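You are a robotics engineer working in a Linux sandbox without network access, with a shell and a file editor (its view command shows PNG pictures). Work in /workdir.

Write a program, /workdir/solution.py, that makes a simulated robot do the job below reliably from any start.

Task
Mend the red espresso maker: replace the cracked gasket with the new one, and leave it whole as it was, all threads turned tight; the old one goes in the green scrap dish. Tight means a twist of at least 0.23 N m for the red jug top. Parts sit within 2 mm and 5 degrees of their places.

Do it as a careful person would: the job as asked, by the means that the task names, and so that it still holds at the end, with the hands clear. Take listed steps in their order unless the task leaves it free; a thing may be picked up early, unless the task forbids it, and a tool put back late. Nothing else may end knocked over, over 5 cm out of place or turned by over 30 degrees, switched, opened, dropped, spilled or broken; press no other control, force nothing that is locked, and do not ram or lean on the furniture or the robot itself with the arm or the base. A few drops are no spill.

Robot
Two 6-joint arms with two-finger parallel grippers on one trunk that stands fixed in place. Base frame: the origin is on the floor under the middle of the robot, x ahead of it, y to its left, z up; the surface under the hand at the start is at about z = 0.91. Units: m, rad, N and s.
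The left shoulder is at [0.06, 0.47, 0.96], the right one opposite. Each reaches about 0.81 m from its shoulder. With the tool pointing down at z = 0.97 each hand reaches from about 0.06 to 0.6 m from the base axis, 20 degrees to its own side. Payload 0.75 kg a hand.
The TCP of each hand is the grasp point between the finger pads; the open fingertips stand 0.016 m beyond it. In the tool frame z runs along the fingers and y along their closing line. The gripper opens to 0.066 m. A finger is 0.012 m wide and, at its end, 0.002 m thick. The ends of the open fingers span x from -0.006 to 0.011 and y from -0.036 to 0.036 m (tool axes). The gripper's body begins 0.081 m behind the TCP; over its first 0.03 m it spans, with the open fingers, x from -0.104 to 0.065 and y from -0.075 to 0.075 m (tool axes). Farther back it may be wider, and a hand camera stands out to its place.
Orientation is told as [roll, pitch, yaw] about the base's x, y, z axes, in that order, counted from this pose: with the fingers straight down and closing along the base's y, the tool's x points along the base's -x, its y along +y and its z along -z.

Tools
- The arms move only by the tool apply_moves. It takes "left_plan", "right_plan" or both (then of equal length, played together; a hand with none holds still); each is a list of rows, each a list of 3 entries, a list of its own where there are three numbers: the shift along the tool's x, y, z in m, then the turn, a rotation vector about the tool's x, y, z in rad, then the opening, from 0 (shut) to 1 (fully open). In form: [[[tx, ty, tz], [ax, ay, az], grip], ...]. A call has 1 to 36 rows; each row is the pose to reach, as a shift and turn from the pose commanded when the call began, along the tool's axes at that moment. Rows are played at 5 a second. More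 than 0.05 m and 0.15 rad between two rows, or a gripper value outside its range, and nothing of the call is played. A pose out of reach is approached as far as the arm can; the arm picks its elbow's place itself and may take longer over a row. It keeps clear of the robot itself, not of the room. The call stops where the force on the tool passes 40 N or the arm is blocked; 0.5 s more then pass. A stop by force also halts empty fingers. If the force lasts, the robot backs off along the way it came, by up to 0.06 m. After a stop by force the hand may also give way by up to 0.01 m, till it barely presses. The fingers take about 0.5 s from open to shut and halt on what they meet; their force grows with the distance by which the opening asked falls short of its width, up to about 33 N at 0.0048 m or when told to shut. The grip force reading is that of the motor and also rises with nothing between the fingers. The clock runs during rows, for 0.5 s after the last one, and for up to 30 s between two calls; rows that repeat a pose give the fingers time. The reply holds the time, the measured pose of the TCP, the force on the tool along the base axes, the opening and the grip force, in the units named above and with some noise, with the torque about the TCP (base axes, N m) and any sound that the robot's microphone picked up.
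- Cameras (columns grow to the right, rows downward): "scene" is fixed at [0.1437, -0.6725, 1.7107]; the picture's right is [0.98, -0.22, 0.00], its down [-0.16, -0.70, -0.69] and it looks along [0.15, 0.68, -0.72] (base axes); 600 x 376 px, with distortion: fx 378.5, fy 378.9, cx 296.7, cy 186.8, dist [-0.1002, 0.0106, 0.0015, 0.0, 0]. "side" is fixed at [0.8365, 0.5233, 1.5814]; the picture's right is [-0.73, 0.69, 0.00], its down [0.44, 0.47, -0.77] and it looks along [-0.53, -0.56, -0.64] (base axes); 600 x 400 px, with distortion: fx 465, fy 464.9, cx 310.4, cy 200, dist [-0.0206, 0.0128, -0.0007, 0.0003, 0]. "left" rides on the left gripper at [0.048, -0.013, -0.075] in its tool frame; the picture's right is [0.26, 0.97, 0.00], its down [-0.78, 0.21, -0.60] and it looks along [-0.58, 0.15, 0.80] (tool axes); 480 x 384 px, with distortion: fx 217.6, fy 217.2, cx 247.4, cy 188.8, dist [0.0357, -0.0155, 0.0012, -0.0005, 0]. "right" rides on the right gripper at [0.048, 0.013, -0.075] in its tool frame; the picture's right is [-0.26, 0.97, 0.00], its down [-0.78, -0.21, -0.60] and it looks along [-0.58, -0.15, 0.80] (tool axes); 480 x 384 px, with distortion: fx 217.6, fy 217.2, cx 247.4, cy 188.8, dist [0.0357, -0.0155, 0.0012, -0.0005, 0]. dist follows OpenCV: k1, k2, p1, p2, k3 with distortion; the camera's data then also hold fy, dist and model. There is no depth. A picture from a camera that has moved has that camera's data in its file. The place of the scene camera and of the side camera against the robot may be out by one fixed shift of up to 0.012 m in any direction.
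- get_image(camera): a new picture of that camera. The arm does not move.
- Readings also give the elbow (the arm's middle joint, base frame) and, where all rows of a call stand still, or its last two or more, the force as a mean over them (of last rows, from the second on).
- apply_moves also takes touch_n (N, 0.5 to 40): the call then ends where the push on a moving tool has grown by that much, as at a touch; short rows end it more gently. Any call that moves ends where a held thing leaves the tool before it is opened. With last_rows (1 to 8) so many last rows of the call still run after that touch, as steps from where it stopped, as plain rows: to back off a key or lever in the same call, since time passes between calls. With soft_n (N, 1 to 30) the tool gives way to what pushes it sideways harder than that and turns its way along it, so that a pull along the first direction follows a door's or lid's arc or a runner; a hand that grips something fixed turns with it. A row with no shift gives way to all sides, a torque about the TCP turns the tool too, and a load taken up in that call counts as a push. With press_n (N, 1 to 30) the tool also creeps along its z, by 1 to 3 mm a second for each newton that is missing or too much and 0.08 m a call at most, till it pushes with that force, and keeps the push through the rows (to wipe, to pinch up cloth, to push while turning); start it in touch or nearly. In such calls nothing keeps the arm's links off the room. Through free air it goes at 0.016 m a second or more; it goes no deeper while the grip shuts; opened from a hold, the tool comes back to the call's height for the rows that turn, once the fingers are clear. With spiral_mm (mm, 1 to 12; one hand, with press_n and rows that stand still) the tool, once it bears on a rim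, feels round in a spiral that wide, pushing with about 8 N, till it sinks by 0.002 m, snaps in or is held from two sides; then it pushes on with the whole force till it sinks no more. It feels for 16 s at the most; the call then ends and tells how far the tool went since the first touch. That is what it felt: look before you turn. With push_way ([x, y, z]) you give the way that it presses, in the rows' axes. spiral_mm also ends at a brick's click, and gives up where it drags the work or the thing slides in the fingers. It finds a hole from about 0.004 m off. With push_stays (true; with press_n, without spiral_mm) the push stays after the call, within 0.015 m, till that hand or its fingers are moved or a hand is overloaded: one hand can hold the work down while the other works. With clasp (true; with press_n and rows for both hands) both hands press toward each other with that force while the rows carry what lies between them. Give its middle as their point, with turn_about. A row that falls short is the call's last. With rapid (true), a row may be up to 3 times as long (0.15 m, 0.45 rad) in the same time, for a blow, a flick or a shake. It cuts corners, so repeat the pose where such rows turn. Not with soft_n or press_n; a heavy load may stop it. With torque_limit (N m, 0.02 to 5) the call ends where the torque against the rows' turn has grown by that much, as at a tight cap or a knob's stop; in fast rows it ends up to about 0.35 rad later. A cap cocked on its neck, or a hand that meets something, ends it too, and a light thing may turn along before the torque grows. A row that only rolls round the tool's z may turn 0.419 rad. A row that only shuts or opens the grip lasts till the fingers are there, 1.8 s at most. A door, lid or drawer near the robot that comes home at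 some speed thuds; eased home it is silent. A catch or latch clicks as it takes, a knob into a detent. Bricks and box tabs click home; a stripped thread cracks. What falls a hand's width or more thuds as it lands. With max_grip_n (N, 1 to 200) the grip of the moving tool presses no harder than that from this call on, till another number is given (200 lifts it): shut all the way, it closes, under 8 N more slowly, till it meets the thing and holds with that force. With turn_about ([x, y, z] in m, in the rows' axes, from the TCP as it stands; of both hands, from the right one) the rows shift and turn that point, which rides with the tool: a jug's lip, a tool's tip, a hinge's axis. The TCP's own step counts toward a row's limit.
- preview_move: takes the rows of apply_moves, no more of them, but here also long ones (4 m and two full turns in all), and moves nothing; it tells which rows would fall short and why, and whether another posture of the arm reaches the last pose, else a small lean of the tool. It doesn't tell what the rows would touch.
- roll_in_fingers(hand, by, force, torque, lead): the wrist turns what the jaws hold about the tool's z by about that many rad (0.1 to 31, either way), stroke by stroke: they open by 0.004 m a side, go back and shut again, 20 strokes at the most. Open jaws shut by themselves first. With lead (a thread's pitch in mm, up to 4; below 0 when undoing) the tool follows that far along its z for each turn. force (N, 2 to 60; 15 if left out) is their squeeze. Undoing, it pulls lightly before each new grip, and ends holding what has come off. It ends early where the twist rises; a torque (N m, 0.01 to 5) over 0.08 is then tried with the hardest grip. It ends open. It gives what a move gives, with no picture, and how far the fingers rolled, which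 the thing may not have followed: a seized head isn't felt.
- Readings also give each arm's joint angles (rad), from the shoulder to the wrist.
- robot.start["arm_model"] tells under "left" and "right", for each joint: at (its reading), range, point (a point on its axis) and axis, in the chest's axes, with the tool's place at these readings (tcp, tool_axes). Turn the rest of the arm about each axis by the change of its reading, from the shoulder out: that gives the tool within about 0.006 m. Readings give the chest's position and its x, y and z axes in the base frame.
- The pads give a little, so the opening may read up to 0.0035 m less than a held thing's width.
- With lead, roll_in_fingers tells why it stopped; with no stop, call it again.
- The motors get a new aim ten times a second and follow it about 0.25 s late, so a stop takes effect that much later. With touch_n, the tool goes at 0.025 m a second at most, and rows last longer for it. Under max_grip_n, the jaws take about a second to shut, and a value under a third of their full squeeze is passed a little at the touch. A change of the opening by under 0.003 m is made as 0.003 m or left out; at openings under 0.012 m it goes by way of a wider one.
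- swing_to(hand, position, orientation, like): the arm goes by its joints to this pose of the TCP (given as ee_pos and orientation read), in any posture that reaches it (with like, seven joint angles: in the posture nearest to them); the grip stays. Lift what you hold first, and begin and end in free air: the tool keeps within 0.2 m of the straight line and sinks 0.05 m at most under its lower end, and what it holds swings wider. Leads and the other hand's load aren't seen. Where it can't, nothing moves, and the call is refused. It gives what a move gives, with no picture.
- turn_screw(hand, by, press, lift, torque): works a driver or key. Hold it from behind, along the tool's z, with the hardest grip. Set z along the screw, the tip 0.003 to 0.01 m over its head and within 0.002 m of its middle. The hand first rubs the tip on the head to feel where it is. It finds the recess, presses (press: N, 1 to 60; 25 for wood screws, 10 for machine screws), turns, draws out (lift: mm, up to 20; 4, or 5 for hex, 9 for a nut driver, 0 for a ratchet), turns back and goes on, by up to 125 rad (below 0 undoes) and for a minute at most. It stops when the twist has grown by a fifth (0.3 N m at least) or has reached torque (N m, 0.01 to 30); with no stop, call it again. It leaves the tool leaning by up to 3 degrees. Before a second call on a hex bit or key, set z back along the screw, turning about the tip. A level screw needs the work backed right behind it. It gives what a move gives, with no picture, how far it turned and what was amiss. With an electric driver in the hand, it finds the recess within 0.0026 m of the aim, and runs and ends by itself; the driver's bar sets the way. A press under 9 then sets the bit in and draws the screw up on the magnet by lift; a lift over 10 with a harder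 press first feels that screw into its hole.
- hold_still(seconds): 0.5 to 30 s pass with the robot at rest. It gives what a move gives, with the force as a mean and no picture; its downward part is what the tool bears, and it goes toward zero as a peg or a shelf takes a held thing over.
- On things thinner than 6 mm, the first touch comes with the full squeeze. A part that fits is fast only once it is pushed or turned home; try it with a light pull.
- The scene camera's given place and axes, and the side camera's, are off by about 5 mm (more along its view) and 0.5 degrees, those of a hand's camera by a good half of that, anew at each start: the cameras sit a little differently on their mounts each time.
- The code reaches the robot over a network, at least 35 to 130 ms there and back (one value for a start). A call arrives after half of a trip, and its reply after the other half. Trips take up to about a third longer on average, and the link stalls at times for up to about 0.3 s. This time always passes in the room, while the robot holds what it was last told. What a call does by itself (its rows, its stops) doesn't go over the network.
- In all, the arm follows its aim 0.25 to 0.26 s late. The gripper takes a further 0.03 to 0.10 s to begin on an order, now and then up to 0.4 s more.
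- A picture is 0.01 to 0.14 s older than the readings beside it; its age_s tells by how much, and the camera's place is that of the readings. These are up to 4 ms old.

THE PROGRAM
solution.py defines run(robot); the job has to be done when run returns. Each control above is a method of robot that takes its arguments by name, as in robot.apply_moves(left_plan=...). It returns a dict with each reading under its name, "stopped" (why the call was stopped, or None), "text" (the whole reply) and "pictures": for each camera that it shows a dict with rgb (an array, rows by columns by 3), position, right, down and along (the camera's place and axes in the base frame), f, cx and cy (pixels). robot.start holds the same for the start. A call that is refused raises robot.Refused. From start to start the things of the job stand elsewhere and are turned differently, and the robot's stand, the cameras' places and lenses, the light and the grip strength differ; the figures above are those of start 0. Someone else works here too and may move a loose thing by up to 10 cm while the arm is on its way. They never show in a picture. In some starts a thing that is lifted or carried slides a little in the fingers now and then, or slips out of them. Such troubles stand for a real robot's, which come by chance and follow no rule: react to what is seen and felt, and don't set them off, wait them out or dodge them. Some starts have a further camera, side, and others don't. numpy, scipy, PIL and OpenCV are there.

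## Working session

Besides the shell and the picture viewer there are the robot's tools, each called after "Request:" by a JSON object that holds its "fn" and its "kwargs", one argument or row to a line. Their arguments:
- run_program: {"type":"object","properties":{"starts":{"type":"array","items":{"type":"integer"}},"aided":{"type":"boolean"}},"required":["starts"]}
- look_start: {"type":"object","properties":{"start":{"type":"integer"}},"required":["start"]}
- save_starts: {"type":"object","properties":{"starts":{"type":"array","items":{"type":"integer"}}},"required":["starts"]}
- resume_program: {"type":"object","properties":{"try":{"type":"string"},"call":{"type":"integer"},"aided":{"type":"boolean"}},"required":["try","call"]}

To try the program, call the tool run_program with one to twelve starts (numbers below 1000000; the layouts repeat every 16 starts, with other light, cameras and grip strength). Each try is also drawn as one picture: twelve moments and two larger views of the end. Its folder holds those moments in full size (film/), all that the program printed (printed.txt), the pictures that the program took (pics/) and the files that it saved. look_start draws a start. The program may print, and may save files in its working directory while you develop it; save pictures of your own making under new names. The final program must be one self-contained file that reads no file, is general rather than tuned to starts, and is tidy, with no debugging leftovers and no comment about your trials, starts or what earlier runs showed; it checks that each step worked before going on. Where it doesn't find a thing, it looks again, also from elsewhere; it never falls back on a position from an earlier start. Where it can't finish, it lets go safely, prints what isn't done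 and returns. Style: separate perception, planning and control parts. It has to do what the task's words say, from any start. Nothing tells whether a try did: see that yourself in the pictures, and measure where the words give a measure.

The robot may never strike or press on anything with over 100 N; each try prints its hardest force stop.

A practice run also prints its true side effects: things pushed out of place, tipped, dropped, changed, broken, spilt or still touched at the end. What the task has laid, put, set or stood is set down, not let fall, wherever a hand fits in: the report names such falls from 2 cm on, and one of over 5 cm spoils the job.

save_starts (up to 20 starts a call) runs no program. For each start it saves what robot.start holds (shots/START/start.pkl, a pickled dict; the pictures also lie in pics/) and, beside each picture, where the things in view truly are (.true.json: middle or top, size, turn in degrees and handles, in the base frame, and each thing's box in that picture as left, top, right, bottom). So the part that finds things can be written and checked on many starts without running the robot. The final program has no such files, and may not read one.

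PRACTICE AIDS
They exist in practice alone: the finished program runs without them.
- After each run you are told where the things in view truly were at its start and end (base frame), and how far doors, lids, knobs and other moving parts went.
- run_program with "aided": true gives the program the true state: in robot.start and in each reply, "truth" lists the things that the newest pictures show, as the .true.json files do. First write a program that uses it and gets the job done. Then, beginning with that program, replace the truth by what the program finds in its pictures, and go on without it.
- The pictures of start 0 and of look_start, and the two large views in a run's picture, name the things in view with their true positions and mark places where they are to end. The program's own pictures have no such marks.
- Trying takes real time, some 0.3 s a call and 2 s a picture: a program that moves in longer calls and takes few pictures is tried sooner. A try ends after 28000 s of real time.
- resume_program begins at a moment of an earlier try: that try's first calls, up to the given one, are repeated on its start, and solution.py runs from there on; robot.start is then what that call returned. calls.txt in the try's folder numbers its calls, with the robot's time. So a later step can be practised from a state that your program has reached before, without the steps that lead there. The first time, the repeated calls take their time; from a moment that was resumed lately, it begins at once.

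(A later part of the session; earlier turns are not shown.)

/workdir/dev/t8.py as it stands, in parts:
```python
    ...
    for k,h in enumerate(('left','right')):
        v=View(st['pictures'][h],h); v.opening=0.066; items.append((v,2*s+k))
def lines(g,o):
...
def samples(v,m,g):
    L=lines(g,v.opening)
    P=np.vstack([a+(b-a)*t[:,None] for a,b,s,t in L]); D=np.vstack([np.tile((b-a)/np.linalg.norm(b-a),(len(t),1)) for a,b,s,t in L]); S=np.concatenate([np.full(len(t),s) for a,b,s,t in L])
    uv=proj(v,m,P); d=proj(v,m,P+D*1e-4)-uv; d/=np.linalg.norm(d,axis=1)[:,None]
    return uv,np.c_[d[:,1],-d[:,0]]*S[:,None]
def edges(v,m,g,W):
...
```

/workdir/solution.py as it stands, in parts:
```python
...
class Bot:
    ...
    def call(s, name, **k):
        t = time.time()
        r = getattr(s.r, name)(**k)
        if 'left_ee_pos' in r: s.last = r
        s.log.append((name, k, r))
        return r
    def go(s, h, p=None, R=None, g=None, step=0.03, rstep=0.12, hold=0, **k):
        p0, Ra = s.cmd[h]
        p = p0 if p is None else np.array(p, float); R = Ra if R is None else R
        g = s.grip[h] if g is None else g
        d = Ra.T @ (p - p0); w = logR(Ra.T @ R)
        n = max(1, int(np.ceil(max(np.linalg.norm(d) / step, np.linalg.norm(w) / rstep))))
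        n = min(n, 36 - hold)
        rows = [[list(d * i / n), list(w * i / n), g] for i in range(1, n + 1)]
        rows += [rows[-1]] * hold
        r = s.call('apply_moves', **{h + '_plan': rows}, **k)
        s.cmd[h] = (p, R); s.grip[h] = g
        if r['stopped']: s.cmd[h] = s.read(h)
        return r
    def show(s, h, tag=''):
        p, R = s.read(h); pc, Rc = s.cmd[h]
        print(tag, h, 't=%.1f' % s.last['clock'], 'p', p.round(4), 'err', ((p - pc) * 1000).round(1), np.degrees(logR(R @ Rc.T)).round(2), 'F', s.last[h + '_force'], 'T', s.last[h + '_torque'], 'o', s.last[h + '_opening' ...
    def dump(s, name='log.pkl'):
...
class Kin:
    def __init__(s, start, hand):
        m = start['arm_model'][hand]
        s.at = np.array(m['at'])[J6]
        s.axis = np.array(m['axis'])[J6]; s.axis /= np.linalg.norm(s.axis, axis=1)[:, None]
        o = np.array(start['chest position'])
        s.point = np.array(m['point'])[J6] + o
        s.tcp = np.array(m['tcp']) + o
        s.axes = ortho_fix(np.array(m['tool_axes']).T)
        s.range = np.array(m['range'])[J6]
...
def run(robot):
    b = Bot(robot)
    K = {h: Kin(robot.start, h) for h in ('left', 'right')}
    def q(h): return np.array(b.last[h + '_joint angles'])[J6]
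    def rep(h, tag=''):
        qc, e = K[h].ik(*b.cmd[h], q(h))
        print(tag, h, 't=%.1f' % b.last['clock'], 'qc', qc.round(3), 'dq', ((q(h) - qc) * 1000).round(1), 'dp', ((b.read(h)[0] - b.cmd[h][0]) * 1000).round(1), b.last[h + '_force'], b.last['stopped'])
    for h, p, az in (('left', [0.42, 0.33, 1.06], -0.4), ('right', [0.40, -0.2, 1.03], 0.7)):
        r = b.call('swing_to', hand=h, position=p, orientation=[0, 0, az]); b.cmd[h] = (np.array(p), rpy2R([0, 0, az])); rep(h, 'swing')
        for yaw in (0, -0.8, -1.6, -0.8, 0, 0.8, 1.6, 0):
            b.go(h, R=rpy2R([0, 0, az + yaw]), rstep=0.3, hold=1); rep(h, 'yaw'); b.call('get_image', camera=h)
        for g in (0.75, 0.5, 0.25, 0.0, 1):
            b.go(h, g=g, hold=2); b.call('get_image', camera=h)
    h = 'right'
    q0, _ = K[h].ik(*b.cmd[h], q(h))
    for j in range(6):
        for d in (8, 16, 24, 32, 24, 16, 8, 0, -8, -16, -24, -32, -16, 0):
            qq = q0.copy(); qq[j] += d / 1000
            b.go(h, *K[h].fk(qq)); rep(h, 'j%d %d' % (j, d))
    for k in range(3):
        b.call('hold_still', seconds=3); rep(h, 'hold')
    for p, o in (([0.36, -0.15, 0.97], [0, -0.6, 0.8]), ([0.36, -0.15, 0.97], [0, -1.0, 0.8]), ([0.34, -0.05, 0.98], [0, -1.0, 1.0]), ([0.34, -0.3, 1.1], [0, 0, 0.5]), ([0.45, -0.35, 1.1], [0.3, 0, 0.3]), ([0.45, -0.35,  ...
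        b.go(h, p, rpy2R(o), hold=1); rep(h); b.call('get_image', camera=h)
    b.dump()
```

View /workdir/pics/m.png

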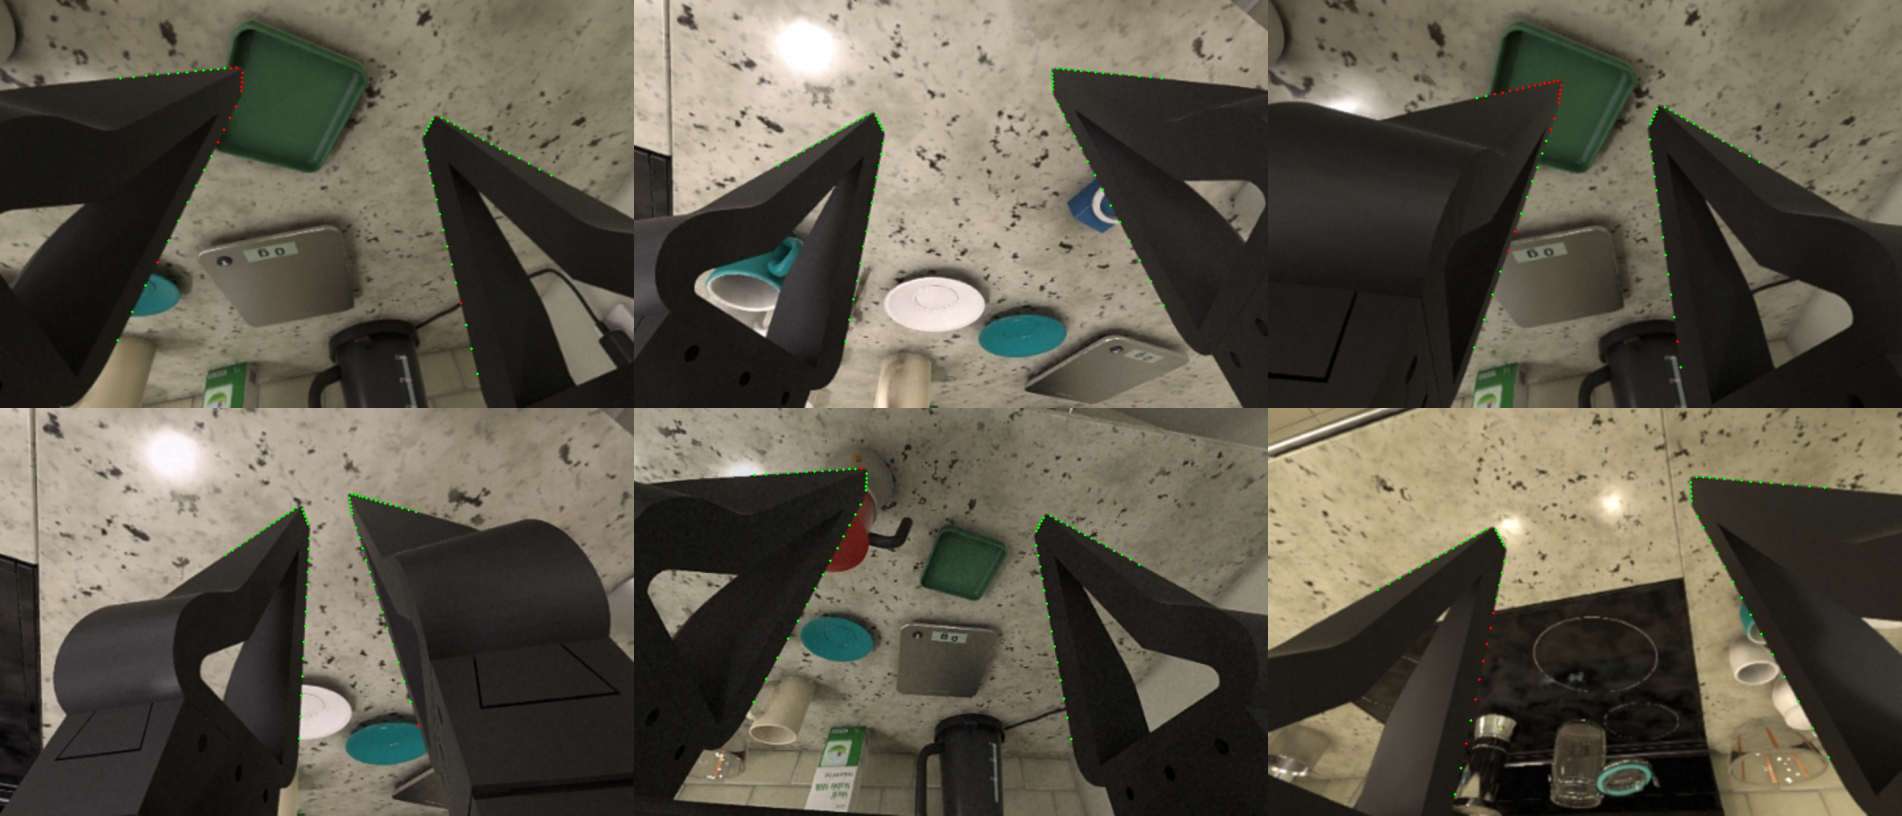

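```bash
mkdir -p /workdir/src && cd /workdir && cat > src/a_geometry.py <<'EOF'
import math

import cv2
import numpy as np
from scipy.ndimage import map_coordinates
from scipy.optimize import least_squares
from scipy.spatial.transform import Rotation

HANDS = ("left", "right")
UP = np.array([0.0, 0.0, 1.0])
COUNTER = 0.91
FULL_OPENING = 0.066
TOOL_DOWN = np.diag([-1.0, 1.0, -1.0])


class Trouble(Exception):
    """A step did not work and could not be made good."""


# ----------------------------------------------------------------------------
# Geometry
# ----------------------------------------------------------------------------

def turn(vector):
    return cv2.Rodrigues(np.asarray(vector, float))[0]


def turn_of(matrix):
    return Rotation.from_matrix(matrix).as_rotvec()


def squared_up(matrix):
    u, _, vt = np.linalg.svd(matrix)
    return u @ vt


def unit(vector):
    return vector / np.maximum(np.linalg.norm(vector, axis=-1, keepdims=True), 1e-12)


def norm(vector):
    return float(np.linalg.norm(vector))


def wrapped(angle):
    return (angle + math.pi) % (2 * math.pi) - math.pi


def heading(angle):
    return np.array([math.cos(angle), math.sin(angle), 0.0])


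def bearing(vector):
    return math.atan2(vector[1], vector[0])


def tool_axes(roll, pitch, yaw):
    return Rotation.from_euler("xyz", [roll, pitch, yaw]).as_matrix() @ TOOL_DOWN


def circle(radius, height, count=72):
    angle = np.linspace(0, 2 * math.pi, count, endpoint=False)
    return np.c_[radius * np.cos(angle), radius * np.sin(angle), np.full(count, height)]


def disc(radius):
    return cv2.getStructuringElement(cv2.MORPH_ELLIPSE, (2 * radius + 1, 2 * radius + 1))


class Pose:
    """A place p and axes R (as columns)."""

    def __init__(self, p, R=None):
        self.p = np.array(p, float)
        self.R = np.eye(3) if R is None else np.array(R, float)

    def __matmul__(self, other):
        return Pose(self.p + self.R @ other.p, self.R @ other.R)

    def inverse(self):
        return Pose(-self.R.T @ self.p, self.R.T)

    def outward(self, points):
        return np.asarray(points) @ self.R.T + self.p

    def inward(self, points):
        return (np.asarray(points) - self.p) @ self.R

    def shifted(self, shift):
        return Pose(self.p + shift, self.R)

    def nudged(self, step):
        return Pose(self.p + step[:3], turn(step[3:]) @ self.R)

    def step_to(self, other):
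        return np.r_[other.p - self.p, turn_of(other.R @ self.R.T)]

    def swung(self, centre, vector):
        r = turn(vector)
        return Pose(centre + r @ (self.p - centre), r @ self.R)

    @property
    def yaw(self):
        return bearing(self.R[:, 0])

    @property
    def tilt(self):
        return math.acos(min(1.0, self.R[2, 2]))


def upright(x, y, height=0.0, yaw=0.0):
    return Pose([x, y, COUNTER + height], turn(UP * yaw))


EOF
cat > src/b_counter.py <<'EOF'
# ----------------------------------------------------------------------------
# Perception: pictures, and where they were taken from
# ----------------------------------------------------------------------------

MAP_ORIGIN = np.array([0.22, -0.50])
MAP_SHAPE = (1140, 660)
MAP_STEP = 0.001
MAP_X, MAP_Y = np.meshgrid((MAP_ORIGIN[0] + MAP_STEP * np.arange(MAP_SHAPE[1])).astype(np.float32),
                           (MAP_ORIGIN[1] + MAP_STEP * np.arange(MAP_SHAPE[0])).astype(np.float32))


class View:
    """A picture with its lens and the best known pose of its camera."""

    def __init__(self, camera, picture):
        self.camera = camera
        self.rgb = np.asarray(picture["rgb"])[..., :3]
        self.height, self.width = self.rgb.shape[:2]
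        self.focal = (float(picture["f"]), float(picture.get("fy", picture["f"])))
        self.centre = (float(picture["cx"]), float(picture["cy"]))
        self.distortion = [float(k) for k in picture.get("dist", [0] * 5)]
        self.told = Pose(picture["position"],
                         squared_up(np.array([picture["right"], picture["down"], picture["along"]]).T))
        self.pose = self.told
        self.located = False
        self.smooth = cv2.GaussianBlur(self.rgb.astype(np.float32), (0, 0), 0.6)
        self.light = self.smooth.mean(2)
        self.level, self.tint = self._counter_colour()
        self.colour = self.smooth / (self.level * np.exp(self.tint))

    def _counter_colour(self):
        """Brightness and colour cast, taken from the bare counter."""
        spots = np.stack([MAP_X[200:1050:4, 80:430:4], MAP_Y[200:1050:4, 80:430:4]], -1).reshape(-1, 2)
        spots = np.c_[spots, np.full(len(spots), COUNTER)]
        pixels = self.project(spots)[self.shows(spots)].astype(int)
        rgb = self.smooth[pixels[:, 1], pixels[:, 0]] if len(pixels) > 50 else self.smooth[::4, ::4].reshape(-1, 3)
        light = rgb.mean(1) + 1
        cast = np.log((rgb + 1) / light[:, None])
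        bare = (light > 0.6 * np.percentile(light, 85)) & (np.abs(cast).max(1) < 0.3)
        if bare.sum() < 20:
            bare[:] = True
        return float(np.median(light[bare])), np.median(cast[bare], 0).astype(np.float32)

    def pixels(self, local):
        depth = np.maximum(local[..., 2], 1e-4)
        x = np.clip(local[..., 0] / depth, -1.7, 1.7)
        y = np.clip(local[..., 1] / depth, -1.7, 1.7)
        k1, k2, p1, p2, k3 = self.distortion
        r2 = x * x + y * y
        gain = 1 + r2 * (k1 + r2 * (k2 + r2 * k3))
        u = x * gain + 2 * p1 * x * y + p2 * (r2 + 2 * x * x)
        v = y * gain + p1 * (r2 + 2 * y * y) + 2 * p2 * x * y
        return np.stack([u * self.focal[0] + self.centre[0], v * self.focal[1] + self.centre[1]], -1)

    def project(self, points):
        return self.pixels(self.pose.inward(points))

    def inside(self, pixels, margin=2):
        return ((pixels[..., 0] > margin) & (pixels[..., 0] < self.width - 1 - margin)
                & (pixels[..., 1] > margin) & (pixels[..., 1] < self.height - 1 - margin))

    def shows(self, points):
        local = self.pose.inward(points)
        return (np.hypot(local[..., 0], local[..., 1]) < 1.6 * local[..., 2]) & self.inside(self.pixels(local))

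    def rays(self, pixels):
        pixels = np.asarray(pixels, float)
        lens = np.array([[self.focal[0], 0, self.centre[0]], [0, self.focal[1], self.centre[1]], [0, 0, 1]])
        flat = cv2.undistortPoints(pixels.reshape(-1, 1, 2), lens, np.array(self.distortion)).reshape(pixels.shape)
        return np.concatenate([flat, np.ones(flat.shape[:-1] + (1,))], -1) @ self.pose.R.T

    def at_height(self, pixels, height):
        rays = self.rays(pixels)
        return self.pose.p + rays * ((COUNTER + height - self.pose.p[2]) / rays[..., 2:])

    def sample(self, image, points):
        pixels = self.project(points)
        return map_coordinates(image, [pixels[..., 1], pixels[..., 0]], order=1, mode="nearest")

    def bare_counter(self):
        """Mask of what has the counter's colour, its small speckles included."""
        colour = cv2.GaussianBlur(self.colour, (0, 0), 0.8) + 0.06
        light = colour.mean(2)
        tinted = np.abs(np.log(colour / light[..., None])).max(2) > 0.17
        dark = light < 0.5
        large = cv2.morphologyEx((tinted | dark).astype(np.uint8), cv2.MORPH_OPEN, disc(5))
        bright = cv2.morphologyEx((tinted & ~dark).astype(np.uint8), cv2.MORPH_OPEN, disc(1))
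        return ((cv2.dilate(large, disc(3)) | cv2.dilate(bright, disc(2))) == 0).astype(np.uint8)

    def speckles(self, blur=1.0):
        """The counter's pattern as seen from straight above: pattern, where it is valid, size of a pixel there."""
        p, R = self.pose.p.astype(np.float32), self.pose.R.astype(np.float32)
        x, y, drop = MAP_X - p[0], MAP_Y - p[1], np.float32(max(p[2] - COUNTER, 0.005))
        local = np.stack([x * R[0, k] + y * R[1, k] - drop * R[2, k] for k in range(3)], -1)
        pixels = self.pixels(local)
        u, v = np.ascontiguousarray(pixels[..., 0]), np.ascontiguousarray(pixels[..., 1])
        depth = np.maximum(local[..., 2], 1e-3)
        size = np.sqrt(depth ** 3 / drop) / self.focal[0] * ((x * x + y * y) / drop ** 2 + 1) ** 0.125
        valid = (self.inside(pixels) & (np.hypot(local[..., 0], local[..., 1]) < 1.6 * local[..., 2]) & (size < 0.006)
                 & (cv2.remap(self.bare_counter(), u, v, cv2.INTER_NEAREST) > 0)).astype(np.float32)
        grey = cv2.remap(np.log(self.light + 0.1 * self.level), u, v, cv2.INTER_CUBIC)
        ground = cv2.GaussianBlur(grey * valid, (0, 0), 6) / (cv2.GaussianBlur(valid, (0, 0), 6) + 1e-3)
        return cv2.GaussianBlur((grey - ground) * valid, (0, 0), blur) * valid, valid, size


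def match_speckles(known, seen, reach, half=16, stride=16, least=0.55):
    """Finds patches of one top view in another; gives their places on the counter in both."""
    side, rim = 2 * half + 1, half + reach
    usable = ((cv2.blur(seen[1], (side, side)) > 0.85) & (cv2.blur(known[1], (side, side)) > 0.6)
              & (cv2.blur(seen[0] ** 2, (side, side)) > 0.015 ** 2))
    pairs = []
    for y, x in np.argwhere(usable[rim:-rim:stride, rim:-rim:stride]) * stride + rim:
        score = cv2.matchTemplate(known[0][y - rim:y + rim + 1, x - rim:x + rim + 1],
                                  seen[0][y - half:y + half + 1, x - half:x + half + 1], cv2.TM_CCOEFF_NORMED)
        _, best, _, (i, j) = cv2.minMaxLoc(score)
        if best > least and 0 < i < 2 * reach and 0 < j < 2 * reach:
            dx = 0.5 * (score[j, i + 1] - score[j, i - 1]) / (2 * best - score[j, i + 1] - score[j, i - 1] + 1e-9)
            dy = 0.5 * (score[j + 1, i] - score[j - 1, i]) / (2 * best - score[j + 1, i] - score[j - 1, i] + 1e-9)
            pairs.append((x + i - reach + dx, y + j - reach + dy, x, y))
    pairs = np.array(pairs).reshape(-1, 4)
    return MAP_ORIGIN + MAP_STEP * pairs[:, :2], MAP_ORIGIN + MAP_STEP * pairs[:, 2:]


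def consistent(first, second, tolerance):
    """Keeps the matches that fit one plane."""
    if len(first) >= 10:
        found, keep = cv2.findHomography(second * 1000, first * 1000, cv2.RANSAC, tolerance * 1000, maxIters=3000)
        if found is not None and keep.sum() >= 10:
            return first[keep.ravel() > 0], second[keep.ravel() > 0]
    return first[:0], second[:0]


def on_counter(places):
    return np.c_[places, np.full(len(places), COUNTER)]


def counter_hits(pose, local_rays):
    rays = local_rays @ pose.R.T
    return pose.p[:2] + rays[:, :2] * ((COUNTER - pose.p[2]) / rays[:, 2:])


class CounterMap:
    """A picture of the counter's speckles, made in this run, against which each camera is located."""

    WIDE = ((45, 22, 0.004, 1.5), (10, 18, 0.002, 1.2), (4, 16, 0.0012, 1.0))
    NARROW = ((12, 16, 0.002, 1.0), (4, 14, 0.001, 0.8))

    def __init__(self):
        self.views = []
        self._clear()

    def _clear(self):
        self.total = np.zeros(MAP_SHAPE, np.float32)
        self.weight = np.zeros(MAP_SHAPE, np.float32)

    def _paint(self, view):
        pattern, valid, size = view.speckles(0.7)
        weight = cv2.erode(valid, disc(2)) / (np.maximum(size, 0.0009) * 1000) ** 4
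        self.total += pattern * weight
        self.weight += weight
        self.picture = (self.total / (self.weight + 1e-9), (self.weight > 0).astype(np.float32))

    def _repaint(self):
        self._clear()
        for view in self.views:
            self._paint(view)

    def add(self, view):
        view.located = True
        self.views.append(view)
        self._paint(view)

    def locate(self, view, wide=False):
        """Corrects the view's pose; tells whether that worked."""
        guess = view.pose
        for stages in ([self.WIDE] if wide else [self.NARROW, self.WIDE]):
            for reach, half, tolerance, blur in stages:
                known, seen = match_speckles(self.picture, view.speckles(blur), reach, half, half - 2)
                tried = len(known)
                known, seen = consistent(known, seen, tolerance)
                if not len(known):
                    break
                rays = view.pose.inward(on_counter(seen))
                fit = least_squares(
                    lambda step: np.r_[(counter_hits(guess.nudged(step), rays) - known).ravel() / (0.4 * tolerance),
                                       step / np.repeat([0.015, 0.06], 3)],
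                    guess.step_to(view.pose), loss="soft_l1", x_scale=np.repeat([0.01, 0.03], 3))
                view.pose = guess.nudged(fit.x)
            view.matches = len(known)
            if len(known) >= max(25, 0.45 * tried) and norm(view.pose.p - guess.p) < 0.05:
                view.located = True
                return True
            view.pose = guess
        return False

    def adjust(self):
        """Adjusts the poses of all the map's views together, which also levels the map."""
        views = self.views
        tops = [view.speckles() for view in views]
        links = []
        for i in range(len(views)):
            for j in range(i):
                first, second = consistent(*match_speckles(tops[i], tops[j], 5, 16, 24, 0.6), 0.0012)
                if len(first):
                    column, row = ((second - MAP_ORIGIN) / MAP_STEP).round().astype(int).T
                    spread = 0.0001 + 0.15 * np.hypot(tops[i][2][row, column], tops[j][2][row, column])
                    links.append((i, j, views[i].pose.inward(on_counter(first)),
                                  views[j].pose.inward(on_counter(second)), spread[:, None]))
        trust = np.array([np.repeat([0.012, 0.06] if view.camera in HANDS else [0.008, 0.01], 3) for view in views])

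        def misfit(steps):
            steps = steps.reshape(-1, 6)
            poses = [view.told.nudged(step) for view, step in zip(views, steps)]
            parts = [(steps / trust).ravel()]
            for i, j, first, second, spread in links:
                size = ((poses[i].p[2] + poses[j].p[2] - 2 * COUNTER)
                        / (views[i].pose.p[2] + views[j].pose.p[2] - 2 * COUNTER))
                parts.append(((counter_hits(poses[i], first) - counter_hits(poses[j], second)) / spread / size).ravel())
            return np.concatenate(parts)

        fit = least_squares(misfit, np.concatenate([view.told.step_to(view.pose) for view in views]),
                            loss="soft_l1", x_scale=np.tile(np.repeat([0.01, 0.03], 3), len(views)), max_nfev=12)
        for view, step in zip(views, fit.x.reshape(-1, 6)):
            view.pose = view.told.nudged(step)
        self._repaint()

    def rescale(self, centre, factor):
        for view in self.views:
            view.pose = Pose(centre + factor * (view.pose.p - centre), view.pose.R)
        self._repaint()


def strongest_fall(image, pixels, normals, reach, gap=1.0):
    """Along each normal, the place where the image falls most: offset, size of the fall, values before and after."""
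    offsets = np.arange(-reach - gap, reach + gap + 0.01, 0.25)
    line = pixels[:, None] + offsets[None, :, None] * normals[:, None]
    values = map_coordinates(image, [line[..., 1], line[..., 0]], order=1, mode="nearest")
    span = int(round(8 * gap))
    fall = values[:, :-span] - values[:, span:]
    offsets = offsets[span // 2:-span // 2]
    best = (fall * (1 - 0.4 * (offsets / reach) ** 2)).argmax(1)
    rows = np.arange(len(pixels))
    peak = fall[rows, best]
    weight = np.maximum(fall - 0.6 * peak[:, None], 0) * (np.abs(offsets - offsets[best][:, None]) < 1.6)
    found = (weight * offsets).sum(1) / (weight.sum(1) + 1e-9)
    return found, peak, values[rows, best], values[rows, best + span]


# Straight edges of a finger in tool axes, y counted outward from its tip's inner face: from, to, samples.
FINGER_EDGES = (((0.00937, 0.00045, 0.01717), (0.01621, 0.01637, -0.018), np.linspace(0.08, 1, 16)),
                ((-0.00052, 0.0, 0.01604), (0.00937, 0.00045, 0.01717), np.linspace(0.2, 0.8, 5)),
                ((-0.02361, 0.00634, -0.048), (-0.00052, 0.0, 0.01604), np.linspace(0, 0.93, 16)))


def fit_mount(nominal, views):
    """The hand camera's true pose in tool axes, from the fingers' outlines in its own pictures."""
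    def outline(view):
        points, ways, sides = [], [], []
        for side in (-1, 1):
            for first, last, shares in FINGER_EDGES:
                first, last = ((np.array(end) + [0, view.opening / 2, 0]) * [1, side, 1] for end in (first, last))
                points += [first + share * (last - first) for share in shares]
                ways += [unit(last - first)] * len(shares)
                sides += [side] * len(shares)
        return np.array(points), np.array(ways), np.array(sides)[:, None]

    step = np.zeros(6)
    for reach in (25, 25, 12, 6, 4, 3):
        mount, marks = nominal.nudged(step), []
        for view in views:
            points, ways, sides = outline(view)
            pixels = view.pixels(mount.inward(points))
            along = unit(view.pixels(mount.inward(points + 1e-4 * ways)) - pixels)
            normals = np.c_[along[:, 1], -along[:, 0]] * sides
            light = view.colour.max(2)
            offset = strongest_fall(-np.log(light + 0.15), pixels, normals, reach)[0]
            pixels = pixels + offset[:, None] * normals
            offset, _, inner, outer = strongest_fall(-light, pixels, normals, 1.5)
            good = view.inside(pixels, 3) & (outer < 1.5 * inner - 0.08)
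            marks.append((view, points[good], (pixels + offset[:, None] * normals)[good], normals[good]))

        def misfit(step):
            mount = nominal.nudged(step)
            parts = [((view.pixels(mount.inward(points)) - pixels) * normals).sum(1) / 0.5
                     for view, points, pixels, normals in marks]
            return np.concatenate(parts + [step / np.repeat([0.003, 0.004], 3)])

        fit = least_squares(misfit, step, loss="cauchy", f_scale=max(1.5, reach / 4), x_scale=0.003)
        step = fit.x
    good = int((np.abs(fit.fun[:-6]) < 1.5).sum())
    return nominal.nudged(step) if good >= 30 * len(views) else None


EOF
cat > src/c_things.py <<'EOF'
# ----------------------------------------------------------------------------
# Perception: the things of the job
# ----------------------------------------------------------------------------

# The espresso maker's measures. The jug's frame lies where the boiler's foot is while the two are screwed together,
# with x toward the handle.
RED_PROFILE = [(0.0293 + 0.0077 * share, 0.0705 + 0.0605 * share) for share in np.linspace(0, 1, 13)] + [
    (0.0260, 0.1358), (0.0150, 0.1398)]
LID_HEIGHT, LID_RADIUS = 0.131, 0.037
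KNOB_HEIGHT, KNOB_RADIUS = 0.1525, 0.008
HANDLE_LINE = np.array([[0.044, 0, 0.122], [0.050, 0, 0.122], [0.056, 0, 0.120], [0.061, 0, 0.115],
                        [0.063, 0, 0.108], [0.063, 0, 0.100], [0.063, 0, 0.092], [0.063, 0, 0.084]])
SPOUT_LINE = np.array([[-0.039, 0, 0.128], [-0.042, 0, 0.128], [-0.044, 0, 0.129], [-0.039, 0, 0.123]])


def redness(view):
    colour = view.colour
    return (colour[..., 0] - colour[..., 1:].max(2)) / (colour.sum(2) + 0.25)


def blobs(mask, least):
    """The connected parts of a mask with so many pixels or more, the largest first."""
    count, labels, stats, _ = cv2.connectedComponentsWithStats(mask.astype(np.uint8))
    order = sorted(range(1, count), key=lambda k: -stats[k, cv2.CC_STAT_AREA])
    return [labels == k for k in order if stats[k, cv2.CC_STAT_AREA] >= least]


def pixels_of(mask):
    return np.argwhere(mask)[:, ::-1].astype(float)


def in_work_area(place):
    return 0.2 < place[0] < 0.72 and -0.5 < place[1] < 0.62


def silhouette(view, pose, profile):
    """Outline of a convex turned shape: its points in the shape's frame, their pixels and outward normals."""
    points = np.vstack([circle(radius, height, 96) for radius, height in profile])
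    local = view.pose.inward(pose.outward(points))
    if local[:, 2].min() < 0.01:
        return points[:0], np.zeros((0, 2)), np.zeros((0, 2))
    flat = (local[:, :2] / local[:, 2:] * 200).astype(np.float32)
    corners = points[cv2.convexHull(flat, returnPoints=False).ravel()]
    corners = np.vstack([corners, corners[:1]])
    way = np.r_[0, np.cumsum(np.linalg.norm(np.diff(view.project(pose.outward(corners)), axis=0), axis=1))]
    marks = np.linspace(0, way[-1], 110, endpoint=False)
    points = np.stack([np.interp(marks, way, corners[:, k]) for k in range(3)], 1)
    pixels = view.project(pose.outward(points))
    along = unit(np.roll(pixels, -1, 0) - np.roll(pixels, 1, 0))
    normals = np.c_[along[:, 1], -along[:, 0]]
    return points, pixels, normals * np.sign(((pixels - pixels.mean(0)) * normals).sum())


def fit_edges(views, guess, spread, find_edges, reaches, free_size=False):
    """Fits a thing's pose to edges. find_edges(view, pose, size, reach) gives model points, the pixels where their
    edges were found, the edges' normals and how many were sought. Gives pose, size and the share that fits."""
    spread = np.r_[np.maximum(spread, 1e-6), 0.03 if free_size else 1e-6]
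    step, share = np.zeros(7), 0.0
    for reach in reaches:
        pose = guess.nudged(step[:6])
        marks = [(view,) + find_edges(view, pose, 1 + step[6], reach) for view in views]

        def misfit(scaled):
            step = scaled * spread
            pose = guess.nudged(step[:6])
            parts = [((view.project(pose.outward(points * (1 + step[6]))) - pixels) * normals).sum(1) / 0.6
                     for view, points, pixels, normals, _ in marks]
            return np.concatenate(parts + [scaled])

        if sum(len(mark[1]) for mark in marks) < 12:
            return guess, 1.0, 0.0
        fit = least_squares(misfit, step / spread, loss="cauchy", f_scale=max(1.0, reach / 3), max_nfev=20)
        step = fit.x * spread
        share = (np.abs(fit.fun[:-7]) < 2.0).sum() / max(1, sum(mark[4] for mark in marks))
    return guess.nudged(step[:6]), 1 + step[6], float(share)


def jug_edges(view, pose, size, reach):
    points, pixels, normals = silhouette(view, pose, np.array(RED_PROFILE) * size)
    if not len(points):
        return points, pixels, normals, 0
    offset, fall, inner, outer = strongest_fall(redness(view), pixels, normals, reach, 1.5)
    pixels = pixels + offset[:, None] * normals
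    beyond = pixels + 2.5 * normals
    hidden = map_coordinates(view.colour.max(2), beyond.T[::-1], order=1, mode="nearest") < 0.4
    sought = view.inside(pixels, 3) & ~hidden
    good = sought & (fall > 0.06) & (outer < 0.6 * inner)
    return points[good] / size, pixels[good], normals[good], max(int(sought.sum()), 40)


def spot_jug(view, lift=0.0):
    """Rough place of the upright jug from the red patch in one picture, or None."""
    mask = cv2.morphologyEx((redness(view) > 0.17).astype(np.uint8), cv2.MORPH_CLOSE, disc(2))
    for blob in blobs(mask, 40)[:3]:
        middle = pixels_of(blob).mean(0)
        if view.rays(middle)[2] * (COUNTER + 0.108 + lift - view.pose.p[2]) <= 0:
            continue
        place = view.at_height(middle, 0.108 + lift)
        if in_work_area(place):
            pose = upright(place[0], place[1], lift)
            outline = silhouette(view, pose, RED_PROFILE)[1]
            if len(outline) and 0.25 < blob.sum() / cv2.contourArea(outline.astype(np.float32)) < 1.8:
                return pose
    return None


def handle_yaw(views, pose):
    """The turn of the jug about its own axis that best puts its handle on dark and its spout on red."""
    angles = np.radians(np.arange(0, 360, 2.0))
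    score = np.zeros(len(angles))
    across = np.array([[0, -0.003, 0], [0, 0, 0], [0, 0.003, 0]])
    handle = (HANDLE_LINE[:, None] + across).reshape(-1, 3)
    for view in views:
        body = np.zeros(view.light.shape, np.uint8)
        outline = silhouette(view, pose, RED_PROFILE)[1]
        if not len(outline):
            continue
        cv2.fillConvexPoly(body, outline.round().astype(np.int32), 1)
        red = np.clip(redness(view) / 0.2, 0, 1)
        dark = np.clip((0.65 - view.colour.max(2)) / 0.3, 0, 1) * (1 - red)
        fingers = finger_mask(view)
        for k, angle in enumerate(angles):
            turned = pose @ Pose([0, 0, 0], turn(UP * angle))
            for line, image, weight in ((handle, dark, 1.0), (SPOUT_LINE, red, 0.6)):
                points = turned.outward(line)
                over = view.sample(body, points) > 0
                behind = np.linalg.norm(points - view.pose.p, axis=1) > norm(pose.outward([0, 0, 0.11]) - view.pose.p)
                told = view.shows(points) & ~(view.sample(fingers, points) > 0) & ~(over & (behind | (image is red)))
                score[k] += weight * ((view.sample(image, points) - 0.5) * told).mean()
    score = np.convolve(np.r_[score[-2:], score, score[:2]], np.ones(5) / 5, "valid")
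    return pose @ Pose([0, 0, 0], turn(UP * angles[score.argmax()]))


def finger_mask(view):
    """Where a hand's own fingers may stand in its picture."""
    mask = np.zeros(view.light.shape, np.uint8)
    if view.camera in HANDS:
        corners = np.array([[0.0105, 0.0, 0.018], [-0.0015, -0.0005, 0.017], [-0.0285, 0.007, -0.060],
                            [0.0175, 0.0165, -0.018], [0.0245, 0.001, -0.035], [0.0245, 0.030, -0.035],
                            [0.0245, 0.003, -0.060], [0.0245, 0.030, -0.060]])
        for side in (-1, 1):
            local = view.mount.inward((corners + [0, view.opening / 2, 0]) * [1, side, 1])
            flat = local[:, :2] / np.maximum(local[:, 2:], 0.005) * view.focal + view.centre
            cv2.fillConvexPoly(mask, cv2.convexHull(flat.round().astype(np.int32)), 1)
        mask = cv2.dilate(mask, disc(2))
    return mask


EOF
cat > src/d_arm.py <<'EOF'
# ----------------------------------------------------------------------------
# Planning: the arms' kinematics
# ----------------------------------------------------------------------------

JOINTS = [0, 1, 3, 4, 5, 6]


class Chain:
    """An arm's kinematics, from the model that the robot gives."""

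    def __init__(self, start, hand):
        model = start["arm_model"][hand]
        chest = Pose(start["chest position"], squared_up(np.array(start["chest axes"]).T))
        self.zero = np.array(model["at"])[JOINTS]
        self.axes = unit(np.array(model["axis"])[JOINTS]) @ chest.R.T
        self.points = chest.outward(np.array(model["point"])[JOINTS])
        self.tool = chest @ Pose(model["tcp"], squared_up(np.array(model["tool_axes"]).T))
        self.limits = np.array(model["range"])[JOINTS]
        self.shoulder = self.points[1]

    def links(self, q):
        """The tool's pose, and each joint's axis and a point on it."""
        R, shift, axes, points = np.eye(3), np.zeros(3), [], []
        for axis, point, angle in zip(self.axes, self.points, q - self.zero):
            axes.append(R @ axis)
            points.append(R @ point + shift)
            r = turn(axis * angle)
            shift = shift + R @ (point - r @ point)
            R = R @ r
        return Pose(shift, R) @ self.tool, np.array(axes), np.array(points)

    def pose(self, q):
        return self.links(q)[0]

    def jacobian(self, q):
        pose, axes, points = self.links(q)
        return pose, np.vstack([np.cross(axes, pose.p - points).T, axes.T])

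    def solve(self, goal, q):
        """Joint angles near q for a pose, and by how much they miss it."""
        q, weight = np.array(q, float), np.repeat([1.0, 0.2], 3)
        for _ in range(60):
            pose, jacobian = self.jacobian(q)
            miss, jacobian = pose.step_to(goal) * weight, jacobian * weight[:, None]
            if norm(miss) < 2e-6:
                break
            step = np.linalg.solve(jacobian.T @ jacobian + 2e-5 * np.eye(6), jacobian.T @ miss)
            q = np.clip(q + step * min(1, 0.3 / (np.abs(step).max() + 1e-12)), self.limits[:, 0], self.limits[:, 1])
        return q, norm(miss)

    def load(self, q):
        """The lever of the arm's own weight at each joint, roughly, in m."""
        pose, axes, points = self.links(q)
        masses = ((1, (points[1] + points[2]) / 2, 0.25), (2, points[3], 0.3), (4, pose.outward([0, 0, -0.11]), 0.45))
        lever = np.zeros(6)
        for last, centre, share in masses:
            lever[:last + 1] -= share * np.cross(axes[:last + 1], centre - points[:last + 1])[:, 2]
        return lever


# ----------------------------------------------------------------------------
# Control: one arm
# ----------------------------------------------------------------------------

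class Link:
    """The robot, with its latest readings."""

    def __init__(self, robot):
        self.robot = robot
        self.readings = robot.start

    def call(self, name, **arguments):
        reply = getattr(self.robot, name)(**arguments)
        if "left_ee_pos" in reply:
            self.readings = reply
        return reply

    def view(self, camera):
        return View(camera, self.call("get_image", camera=camera)["pictures"][camera])


class Arm:
    """Moves a hand to true poses. The joints' zero errors are learned from located pictures, and the friction's
    dead band is made up for in the commands."""

    def __init__(self, link, hand, counter):
        self.link, self.hand, self.counter = link, hand, counter
        start = link.robot.start
        self.chain = Chain(start, hand)
        self.nominal_mount = self.chain.tool.inverse() @ View(hand, start["pictures"][hand]).told
        self.mount = self.nominal_mount
        self.forget()
        self.command = self.read_q()
        self.grip = min(1.0, self.opening / FULL_OPENING)
        self.goal = None

    # What is known about the arm

    def reading(self, name):
        return self.link.readings[f"{self.hand}_{name}"]

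    @property
    def opening(self):
        return float(self.reading("opening"))

    def read_q(self):
        return np.array(self.reading("joint angles"))[JOINTS]

    def forget(self):
        self.errors = np.zeros(9)
        self.doubt = np.diag(np.r_[0.02, 0.02, 0.03, 0.06, 0.04, 0.04, 0.008, 0.008, 0.004] ** 2)
        self.learned_at = None

    def pose_at(self, q):
        return self.chain.pose(q + self.errors[:6]).shifted(self.errors[6:])

    @property
    def pose(self):
        return self.pose_at(self.read_q())

    def q_for(self, goal, near=None):
        near = self.read_q() if near is None else near
        q, miss = self.chain.solve(goal.shifted(-self.errors[6:]), near + self.errors[:6])
        return q - self.errors[:6], miss

    def learn(self, view):
        """Kalman step on the joints' zero errors and the arm's place in the map."""
        if self.learned_at is not None:
            moved = np.minimum(np.abs(view.q - self.learned_at), 0.3) + 0.01
            self.doubt = self.doubt + np.diag(np.r_[moved * 0.02 ** 2, [moved.max() * 0.001 ** 2] * 3])
        self.learned_at = view.q
        seen = view.pose @ self.mount.inverse()
        before = self.errors
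        for _ in range(2):
            jacobian = np.c_[self.chain.jacobian(view.q + self.errors[:6])[1], np.eye(6)[:, :3]]
            miss = self.pose_at(view.q).step_to(seen) + jacobian @ (self.errors - before)
            noise = np.diag(np.repeat([0.0002, 0.001], 3) ** 2)
            gain = self.doubt @ jacobian.T @ np.linalg.inv(jacobian @ self.doubt @ jacobian.T + noise)
            self.errors = before + gain @ miss
        self.doubt = (np.eye(9) - gain @ jacobian) @ self.doubt

    def look(self):
        """A picture from this hand, located on the counter if that can be done."""
        view = self.link.view(self.hand)
        view.q, view.opening, view.mount = self.read_q(), self.opening, self.mount
        view.pose = self.pose @ self.mount
        if self.counter.locate(view, wide=self.learned_at is None):
            self.learn(view)
        return view

    # Moves

    def sag_and_band(self, q):
        lever = self.chain.load(q)
        sag = lever * [0, 0.075, 0.035, 0, 0, 0]
        band = np.array([0.003, 0.004, 0.004, 0.004, 0.005, 0.005]) + np.abs(lever) * [0, 0.07, 0.04, 0, 0, 0]
        return sag, band

    def _rows(self, commands, grip):
        base = self.chain.pose(self.command).inverse()
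        steps = [base @ self.chain.pose(q) for q in commands]
        return [[step.p.tolist(), turn_of(step.R).tolist(), float(grip)] for step in steps]

    def play(self, commands, grip=None, **options):
        """Sends joint commands as rows; tells why the call was stopped, if it was."""
        self.grip = self.grip if grip is None else grip
        for first in range(0, len(commands), 36):
            part = commands[first:first + 36]
            reply = self.link.call("apply_moves", **{f"{self.hand}_plan": self._rows(part, self.grip)}, **options)
            self.command = part[-1]
            if reply["stopped"]:
                self.command = self.read_q()
                return reply["stopped"]
        return None

    def _spaced(self, commands, stride=0.04, twist=0.12):
        """The commands with more put between them where a row would be too long."""
        spaced, last = [], self.command
        for q in commands:
            step = self.chain.pose(last).step_to(self.chain.pose(q))
            count = max(1, math.ceil(max(norm(step[:3]) / stride, norm(step[3:]) / twist, np.abs(q - last).max() / 0.3)))
            spaced += [last + (q - last) * k / count for k in range(1, count + 1)]
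            last = q
        return spaced

    def _led(self, path):
        """Commands that bring the joints along a path in spite of sag and friction."""
        commands, at = [], self.read_q()
        for q in path:
            sag, band = self.sag_and_band(q)
            commands.append(q - sag + band * np.clip((q - at) / 0.003, -1, 1))
            at = np.where(np.abs(q - at) > 0.003, q, at)
        return commands

    def line(self, goal, stride=0.025, twist=0.1):
        """Joint path along a straight line to a pose."""
        here, q, path = self.pose, self.read_q(), []
        step = here.step_to(goal)
        count = max(1, math.ceil(max(norm(step[:3]) / stride, norm(step[3:]) / twist)))
        for k in range(1, count + 1):
            q, miss = self.q_for(here.nudged(step * k / count), q)
            if miss > 0.002:
                raise Trouble(f"the {self.hand} arm does not reach")
            path.append(q)
        return path

    def move(self, goal, stride=0.025, twist=0.1, grip=None, **options):
        self.goal = goal
        commands = self._spaced(self._led(self.line(goal, stride, twist)))
        return self.play(commands + commands[-1:], grip, **options)

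    def swing(self, q):
        """Goes by the joints to these angles; this also fixes the commanded pose anew."""
        command = self._led([q])[0]
        pose = self.chain.pose(command)
        orientation = Rotation.from_matrix(pose.R @ TOOL_DOWN).as_euler("xyz")
        self.link.call("swing_to", hand=self.hand, position=pose.p.tolist(), orientation=orientation.tolist(),
                       like=np.insert(command, 2, 0.0).tolist())
        self.command = command

    def relax(self, grip=None, rows=1, **options):
        """Commands the place where the arm is, so that it neither creeps nor pushes."""
        q = self.read_q()
        return self.play(self._spaced([q - self.sag_and_band(q)[0]]) + [q - self.sag_and_band(q)[0]] * (rows - 1), grip, **options)

    def settle(self, goal, tolerance=0.0007, lean=0.008, tries=6):
        """Fine positioning in free air by the joint readings."""
        extra = np.zeros(6)
        for _ in range(tries):
            miss = self.pose.step_to(goal)
            if norm(miss[:3]) < tolerance and norm(miss[3:]) < lean:
                return True
            q = self.q_for(goal)[0]
            short = q - self.read_q()
            sag, band = self.sag_and_band(q)
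            way = np.sign(short) * (np.abs(short) > 0.0012)
            command = q - sag + way * band * 0.9 + extra
            self.play(self._spaced([command]))
            left = q - self.read_q()
            extra += np.where(left * way > 0.001, left + 0.15 * way * band, left * np.abs(way))
        return False


EOF
cat > dev/hook.py <<'EOF'

import pickle, time
np.set_printoptions(suppress=True, linewidth=200, precision=4)
class Logged:
    def __init__(s, robot):
        s.r = robot; s.start = robot.start; s.Refused = robot.Refused; s.log = []; s.truth = robot.start.get('truth')
    def __getattr__(s, name):
        def f(**k):
            r = getattr(s.r, name)(**k); s.log.append((name, k, r))
            if r.get('truth'): s.truth = r['truth']
            return r
        return f
    def dump(s, extra=None):
        pickle.dump((s.start, s.log), open('log.pkl', 'wb'))
        if extra is not None: pickle.dump(extra, open('extra.pkl', 'wb'))
    def tr(s, *names):
        for t in s.truth or []:
            if any(n in t['name'] for n in names or ('boiler', 'gasket', 'jug', 'funnel', 'basket', 'filter', 'plate')):
                print('      truth', t['name'], t.get('centre'), t.get('yaw'), t.get('tilt'), t.get('foot_top_z'), t.get('size'))
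def fmt(step): return '%s mm %s deg' % ((step[:3] * 1000).round(1), np.degrees(step[3:]).round(2))
def fpose(P): return '%s tilt %.1f yaw %.1f' % ((P.p * 1000).round(1), math.degrees(P.tilt), math.degrees(P.yaw))
EOF
cat > dev/e3.py <<'EOF'
def run(robot):
    robot = Logged(robot); seen = []
    try: explore(robot, seen)
    finally: robot.dump([(v.camera, v.pose.p, v.pose.R, v.located) for v in seen])

def rep(arm, tag, goal=None):
    q = arm.read_q()
    print(tag, arm.hand, 'n', len(arm.link.robot.log), 't', arm.link.readings['clock'], 'q', q.round(2), 'dq', ((q - arm.command) * 1000).round(0), 'sag', [(a * 1000).round(0)[1:3] for a in arm.sag_and_band(q)], '' if goal is None else fmt(goal.step_to(arm.pose)), 'F', arm.reading('force'), 'T', arm.reading('torque'), 'o', arm.opening, arm.reading('grasp_force'), arm.link.readings['stopped'])

def survey(robot, seen):
    link = Link(robot); cm = CounterMap()
    arms = {h: Arm(link, h, cm) for h in HANDS}
    L, R = arms['left'], arms['right']
    scene = View('scene', robot.start['pictures']['scene']); cm.add(scene); seen.append(scene)
    jug = spot_jug(scene); print('jug', fpose(jug))
    views = {h: [] for h in HANDS}
    for arm, places in ((L, [(0.33, 0.38, 1.15, -0.3), (0.34, 0.20, 1.15, -0.7)]), (R, [(0.32, -0.25, 1.15, 0.7), (0.30, -0.08, 1.15, 1.0)])):
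        for x, y, z, yaw in places:
            goal = Pose([x, y, z], tool_axes(0, 0, yaw))
            arm.swing(arm.q_for(goal)[0]); rep(arm, 'swing', goal)
            v = arm.look(); seen.append(v); print('  located', v.located, v.matches, fmt(v.told.step_to(v.pose)))
            views[arm.hand].append(v)
            if v.located: cm.add(v)
        arm.mount = fit_mount(arm.nominal_mount, views[arm.hand]); print('mount', fmt(arm.nominal_mount.step_to(arm.mount)))
        for v in views[arm.hand]: v.mount = arm.mount
    cm.adjust()
    vs = [v for v in cm.views if v.camera in HANDS]
    jug, size, share = fit_edges(vs, jug, [.03, .03, 0, 0, 0, 0], jug_edges, (25, 15, 8, 4, 3), True); print('jug', fpose(jug), size, share)
    cm.rescale(jug.p, 1 / size)
    jug = handle_yaw(vs, jug); print('jug', fpose(jug))
    for arm in arms.values():
        arm.forget()
        for v in views[arm.hand]: arm.learn(v)
        print('errors', np.degrees(arm.errors[:6]).round(2), (arm.errors[6:] * 1000).round(1))
    return link, cm, L, R, jug

def explore(robot, seen):
    link, cm, L, R, jug = survey(robot, seen)
    def look(arm):
        before = arm.pose; v = arm.look(); seen.append(v); print('  located', v.located, v.matches, 'surprise', fmt(before.step_to(arm.pose))); robot.tr(); return v
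    R.swing(R.q_for(Pose([0.3, -0.3, 1.15], tool_axes(0, 0, 0.6)))[0])
    az = bearing(jug.p - L.chain.shoulder)
    Rt = tool_axes(0, 0, az)
    goal = Pose(jug.p + UP * (KNOB_HEIGHT + 0.04), Rt)
    L.move(goal); rep(L, 'above', goal); v = look(L)
    j2, size, share = fit_edges([v], jug, [.01, .01, 0, 0, 0, 0], jug_edges, (15, 8, 4, 3), True); print('jug', fpose(j2), size, share)
    jug, size, share = fit_edges([v], jug, [.01, .01, 0, 0, 0, 0], jug_edges, (15, 8, 4, 3)); print('jug', fpose(jug), size, share)
    goal = Pose(jug.p + UP * (KNOB_HEIGHT + 0.008), Rt)
    L.move(goal, 0.01, grip=0.5); rep(L, 'at', goal)
    for k in range(2):
        print(L.settle(goal)); rep(L, 'settled', goal); v = look(L); rep(L, 'seen', goal)
    L.relax(); rep(L, 'relaxed', goal)
    L.relax(0.0, 3); rep(L, 'shut', goal); v = look(L); rep(L, 'seen', goal)
    sgn = np.sign(L.chain.links(L.read_q())[1][5][2])
    for k in range(2):
        q = L.command + [0, 0, 0, 0, 0, sgn * 0.25]
        L.play(L._spaced([q], twist=0.05)); rep(L, 'turn'); v = look(L)
    r = link.call('apply_moves', left_plan=[[[0, 0, 0], [0, 0, 0], 0]] * 12, press_n=25); print(r['text']); rep(L, 'press'); v = look(L)
    for k in range(3):
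        r = link.call('apply_moves', left_plan=[[[0, 0, 0], [0, 0, -0.05 * i], 0] for i in range(1, 9)], press_n=25); rep(L, 'turn pressed'); v = look(L)
    link.view('side')
EOF
cat src/*.py dev/hook.py dev/e3.py > solution.py; python3 -c "import solution"
```

```text
(no output)
```

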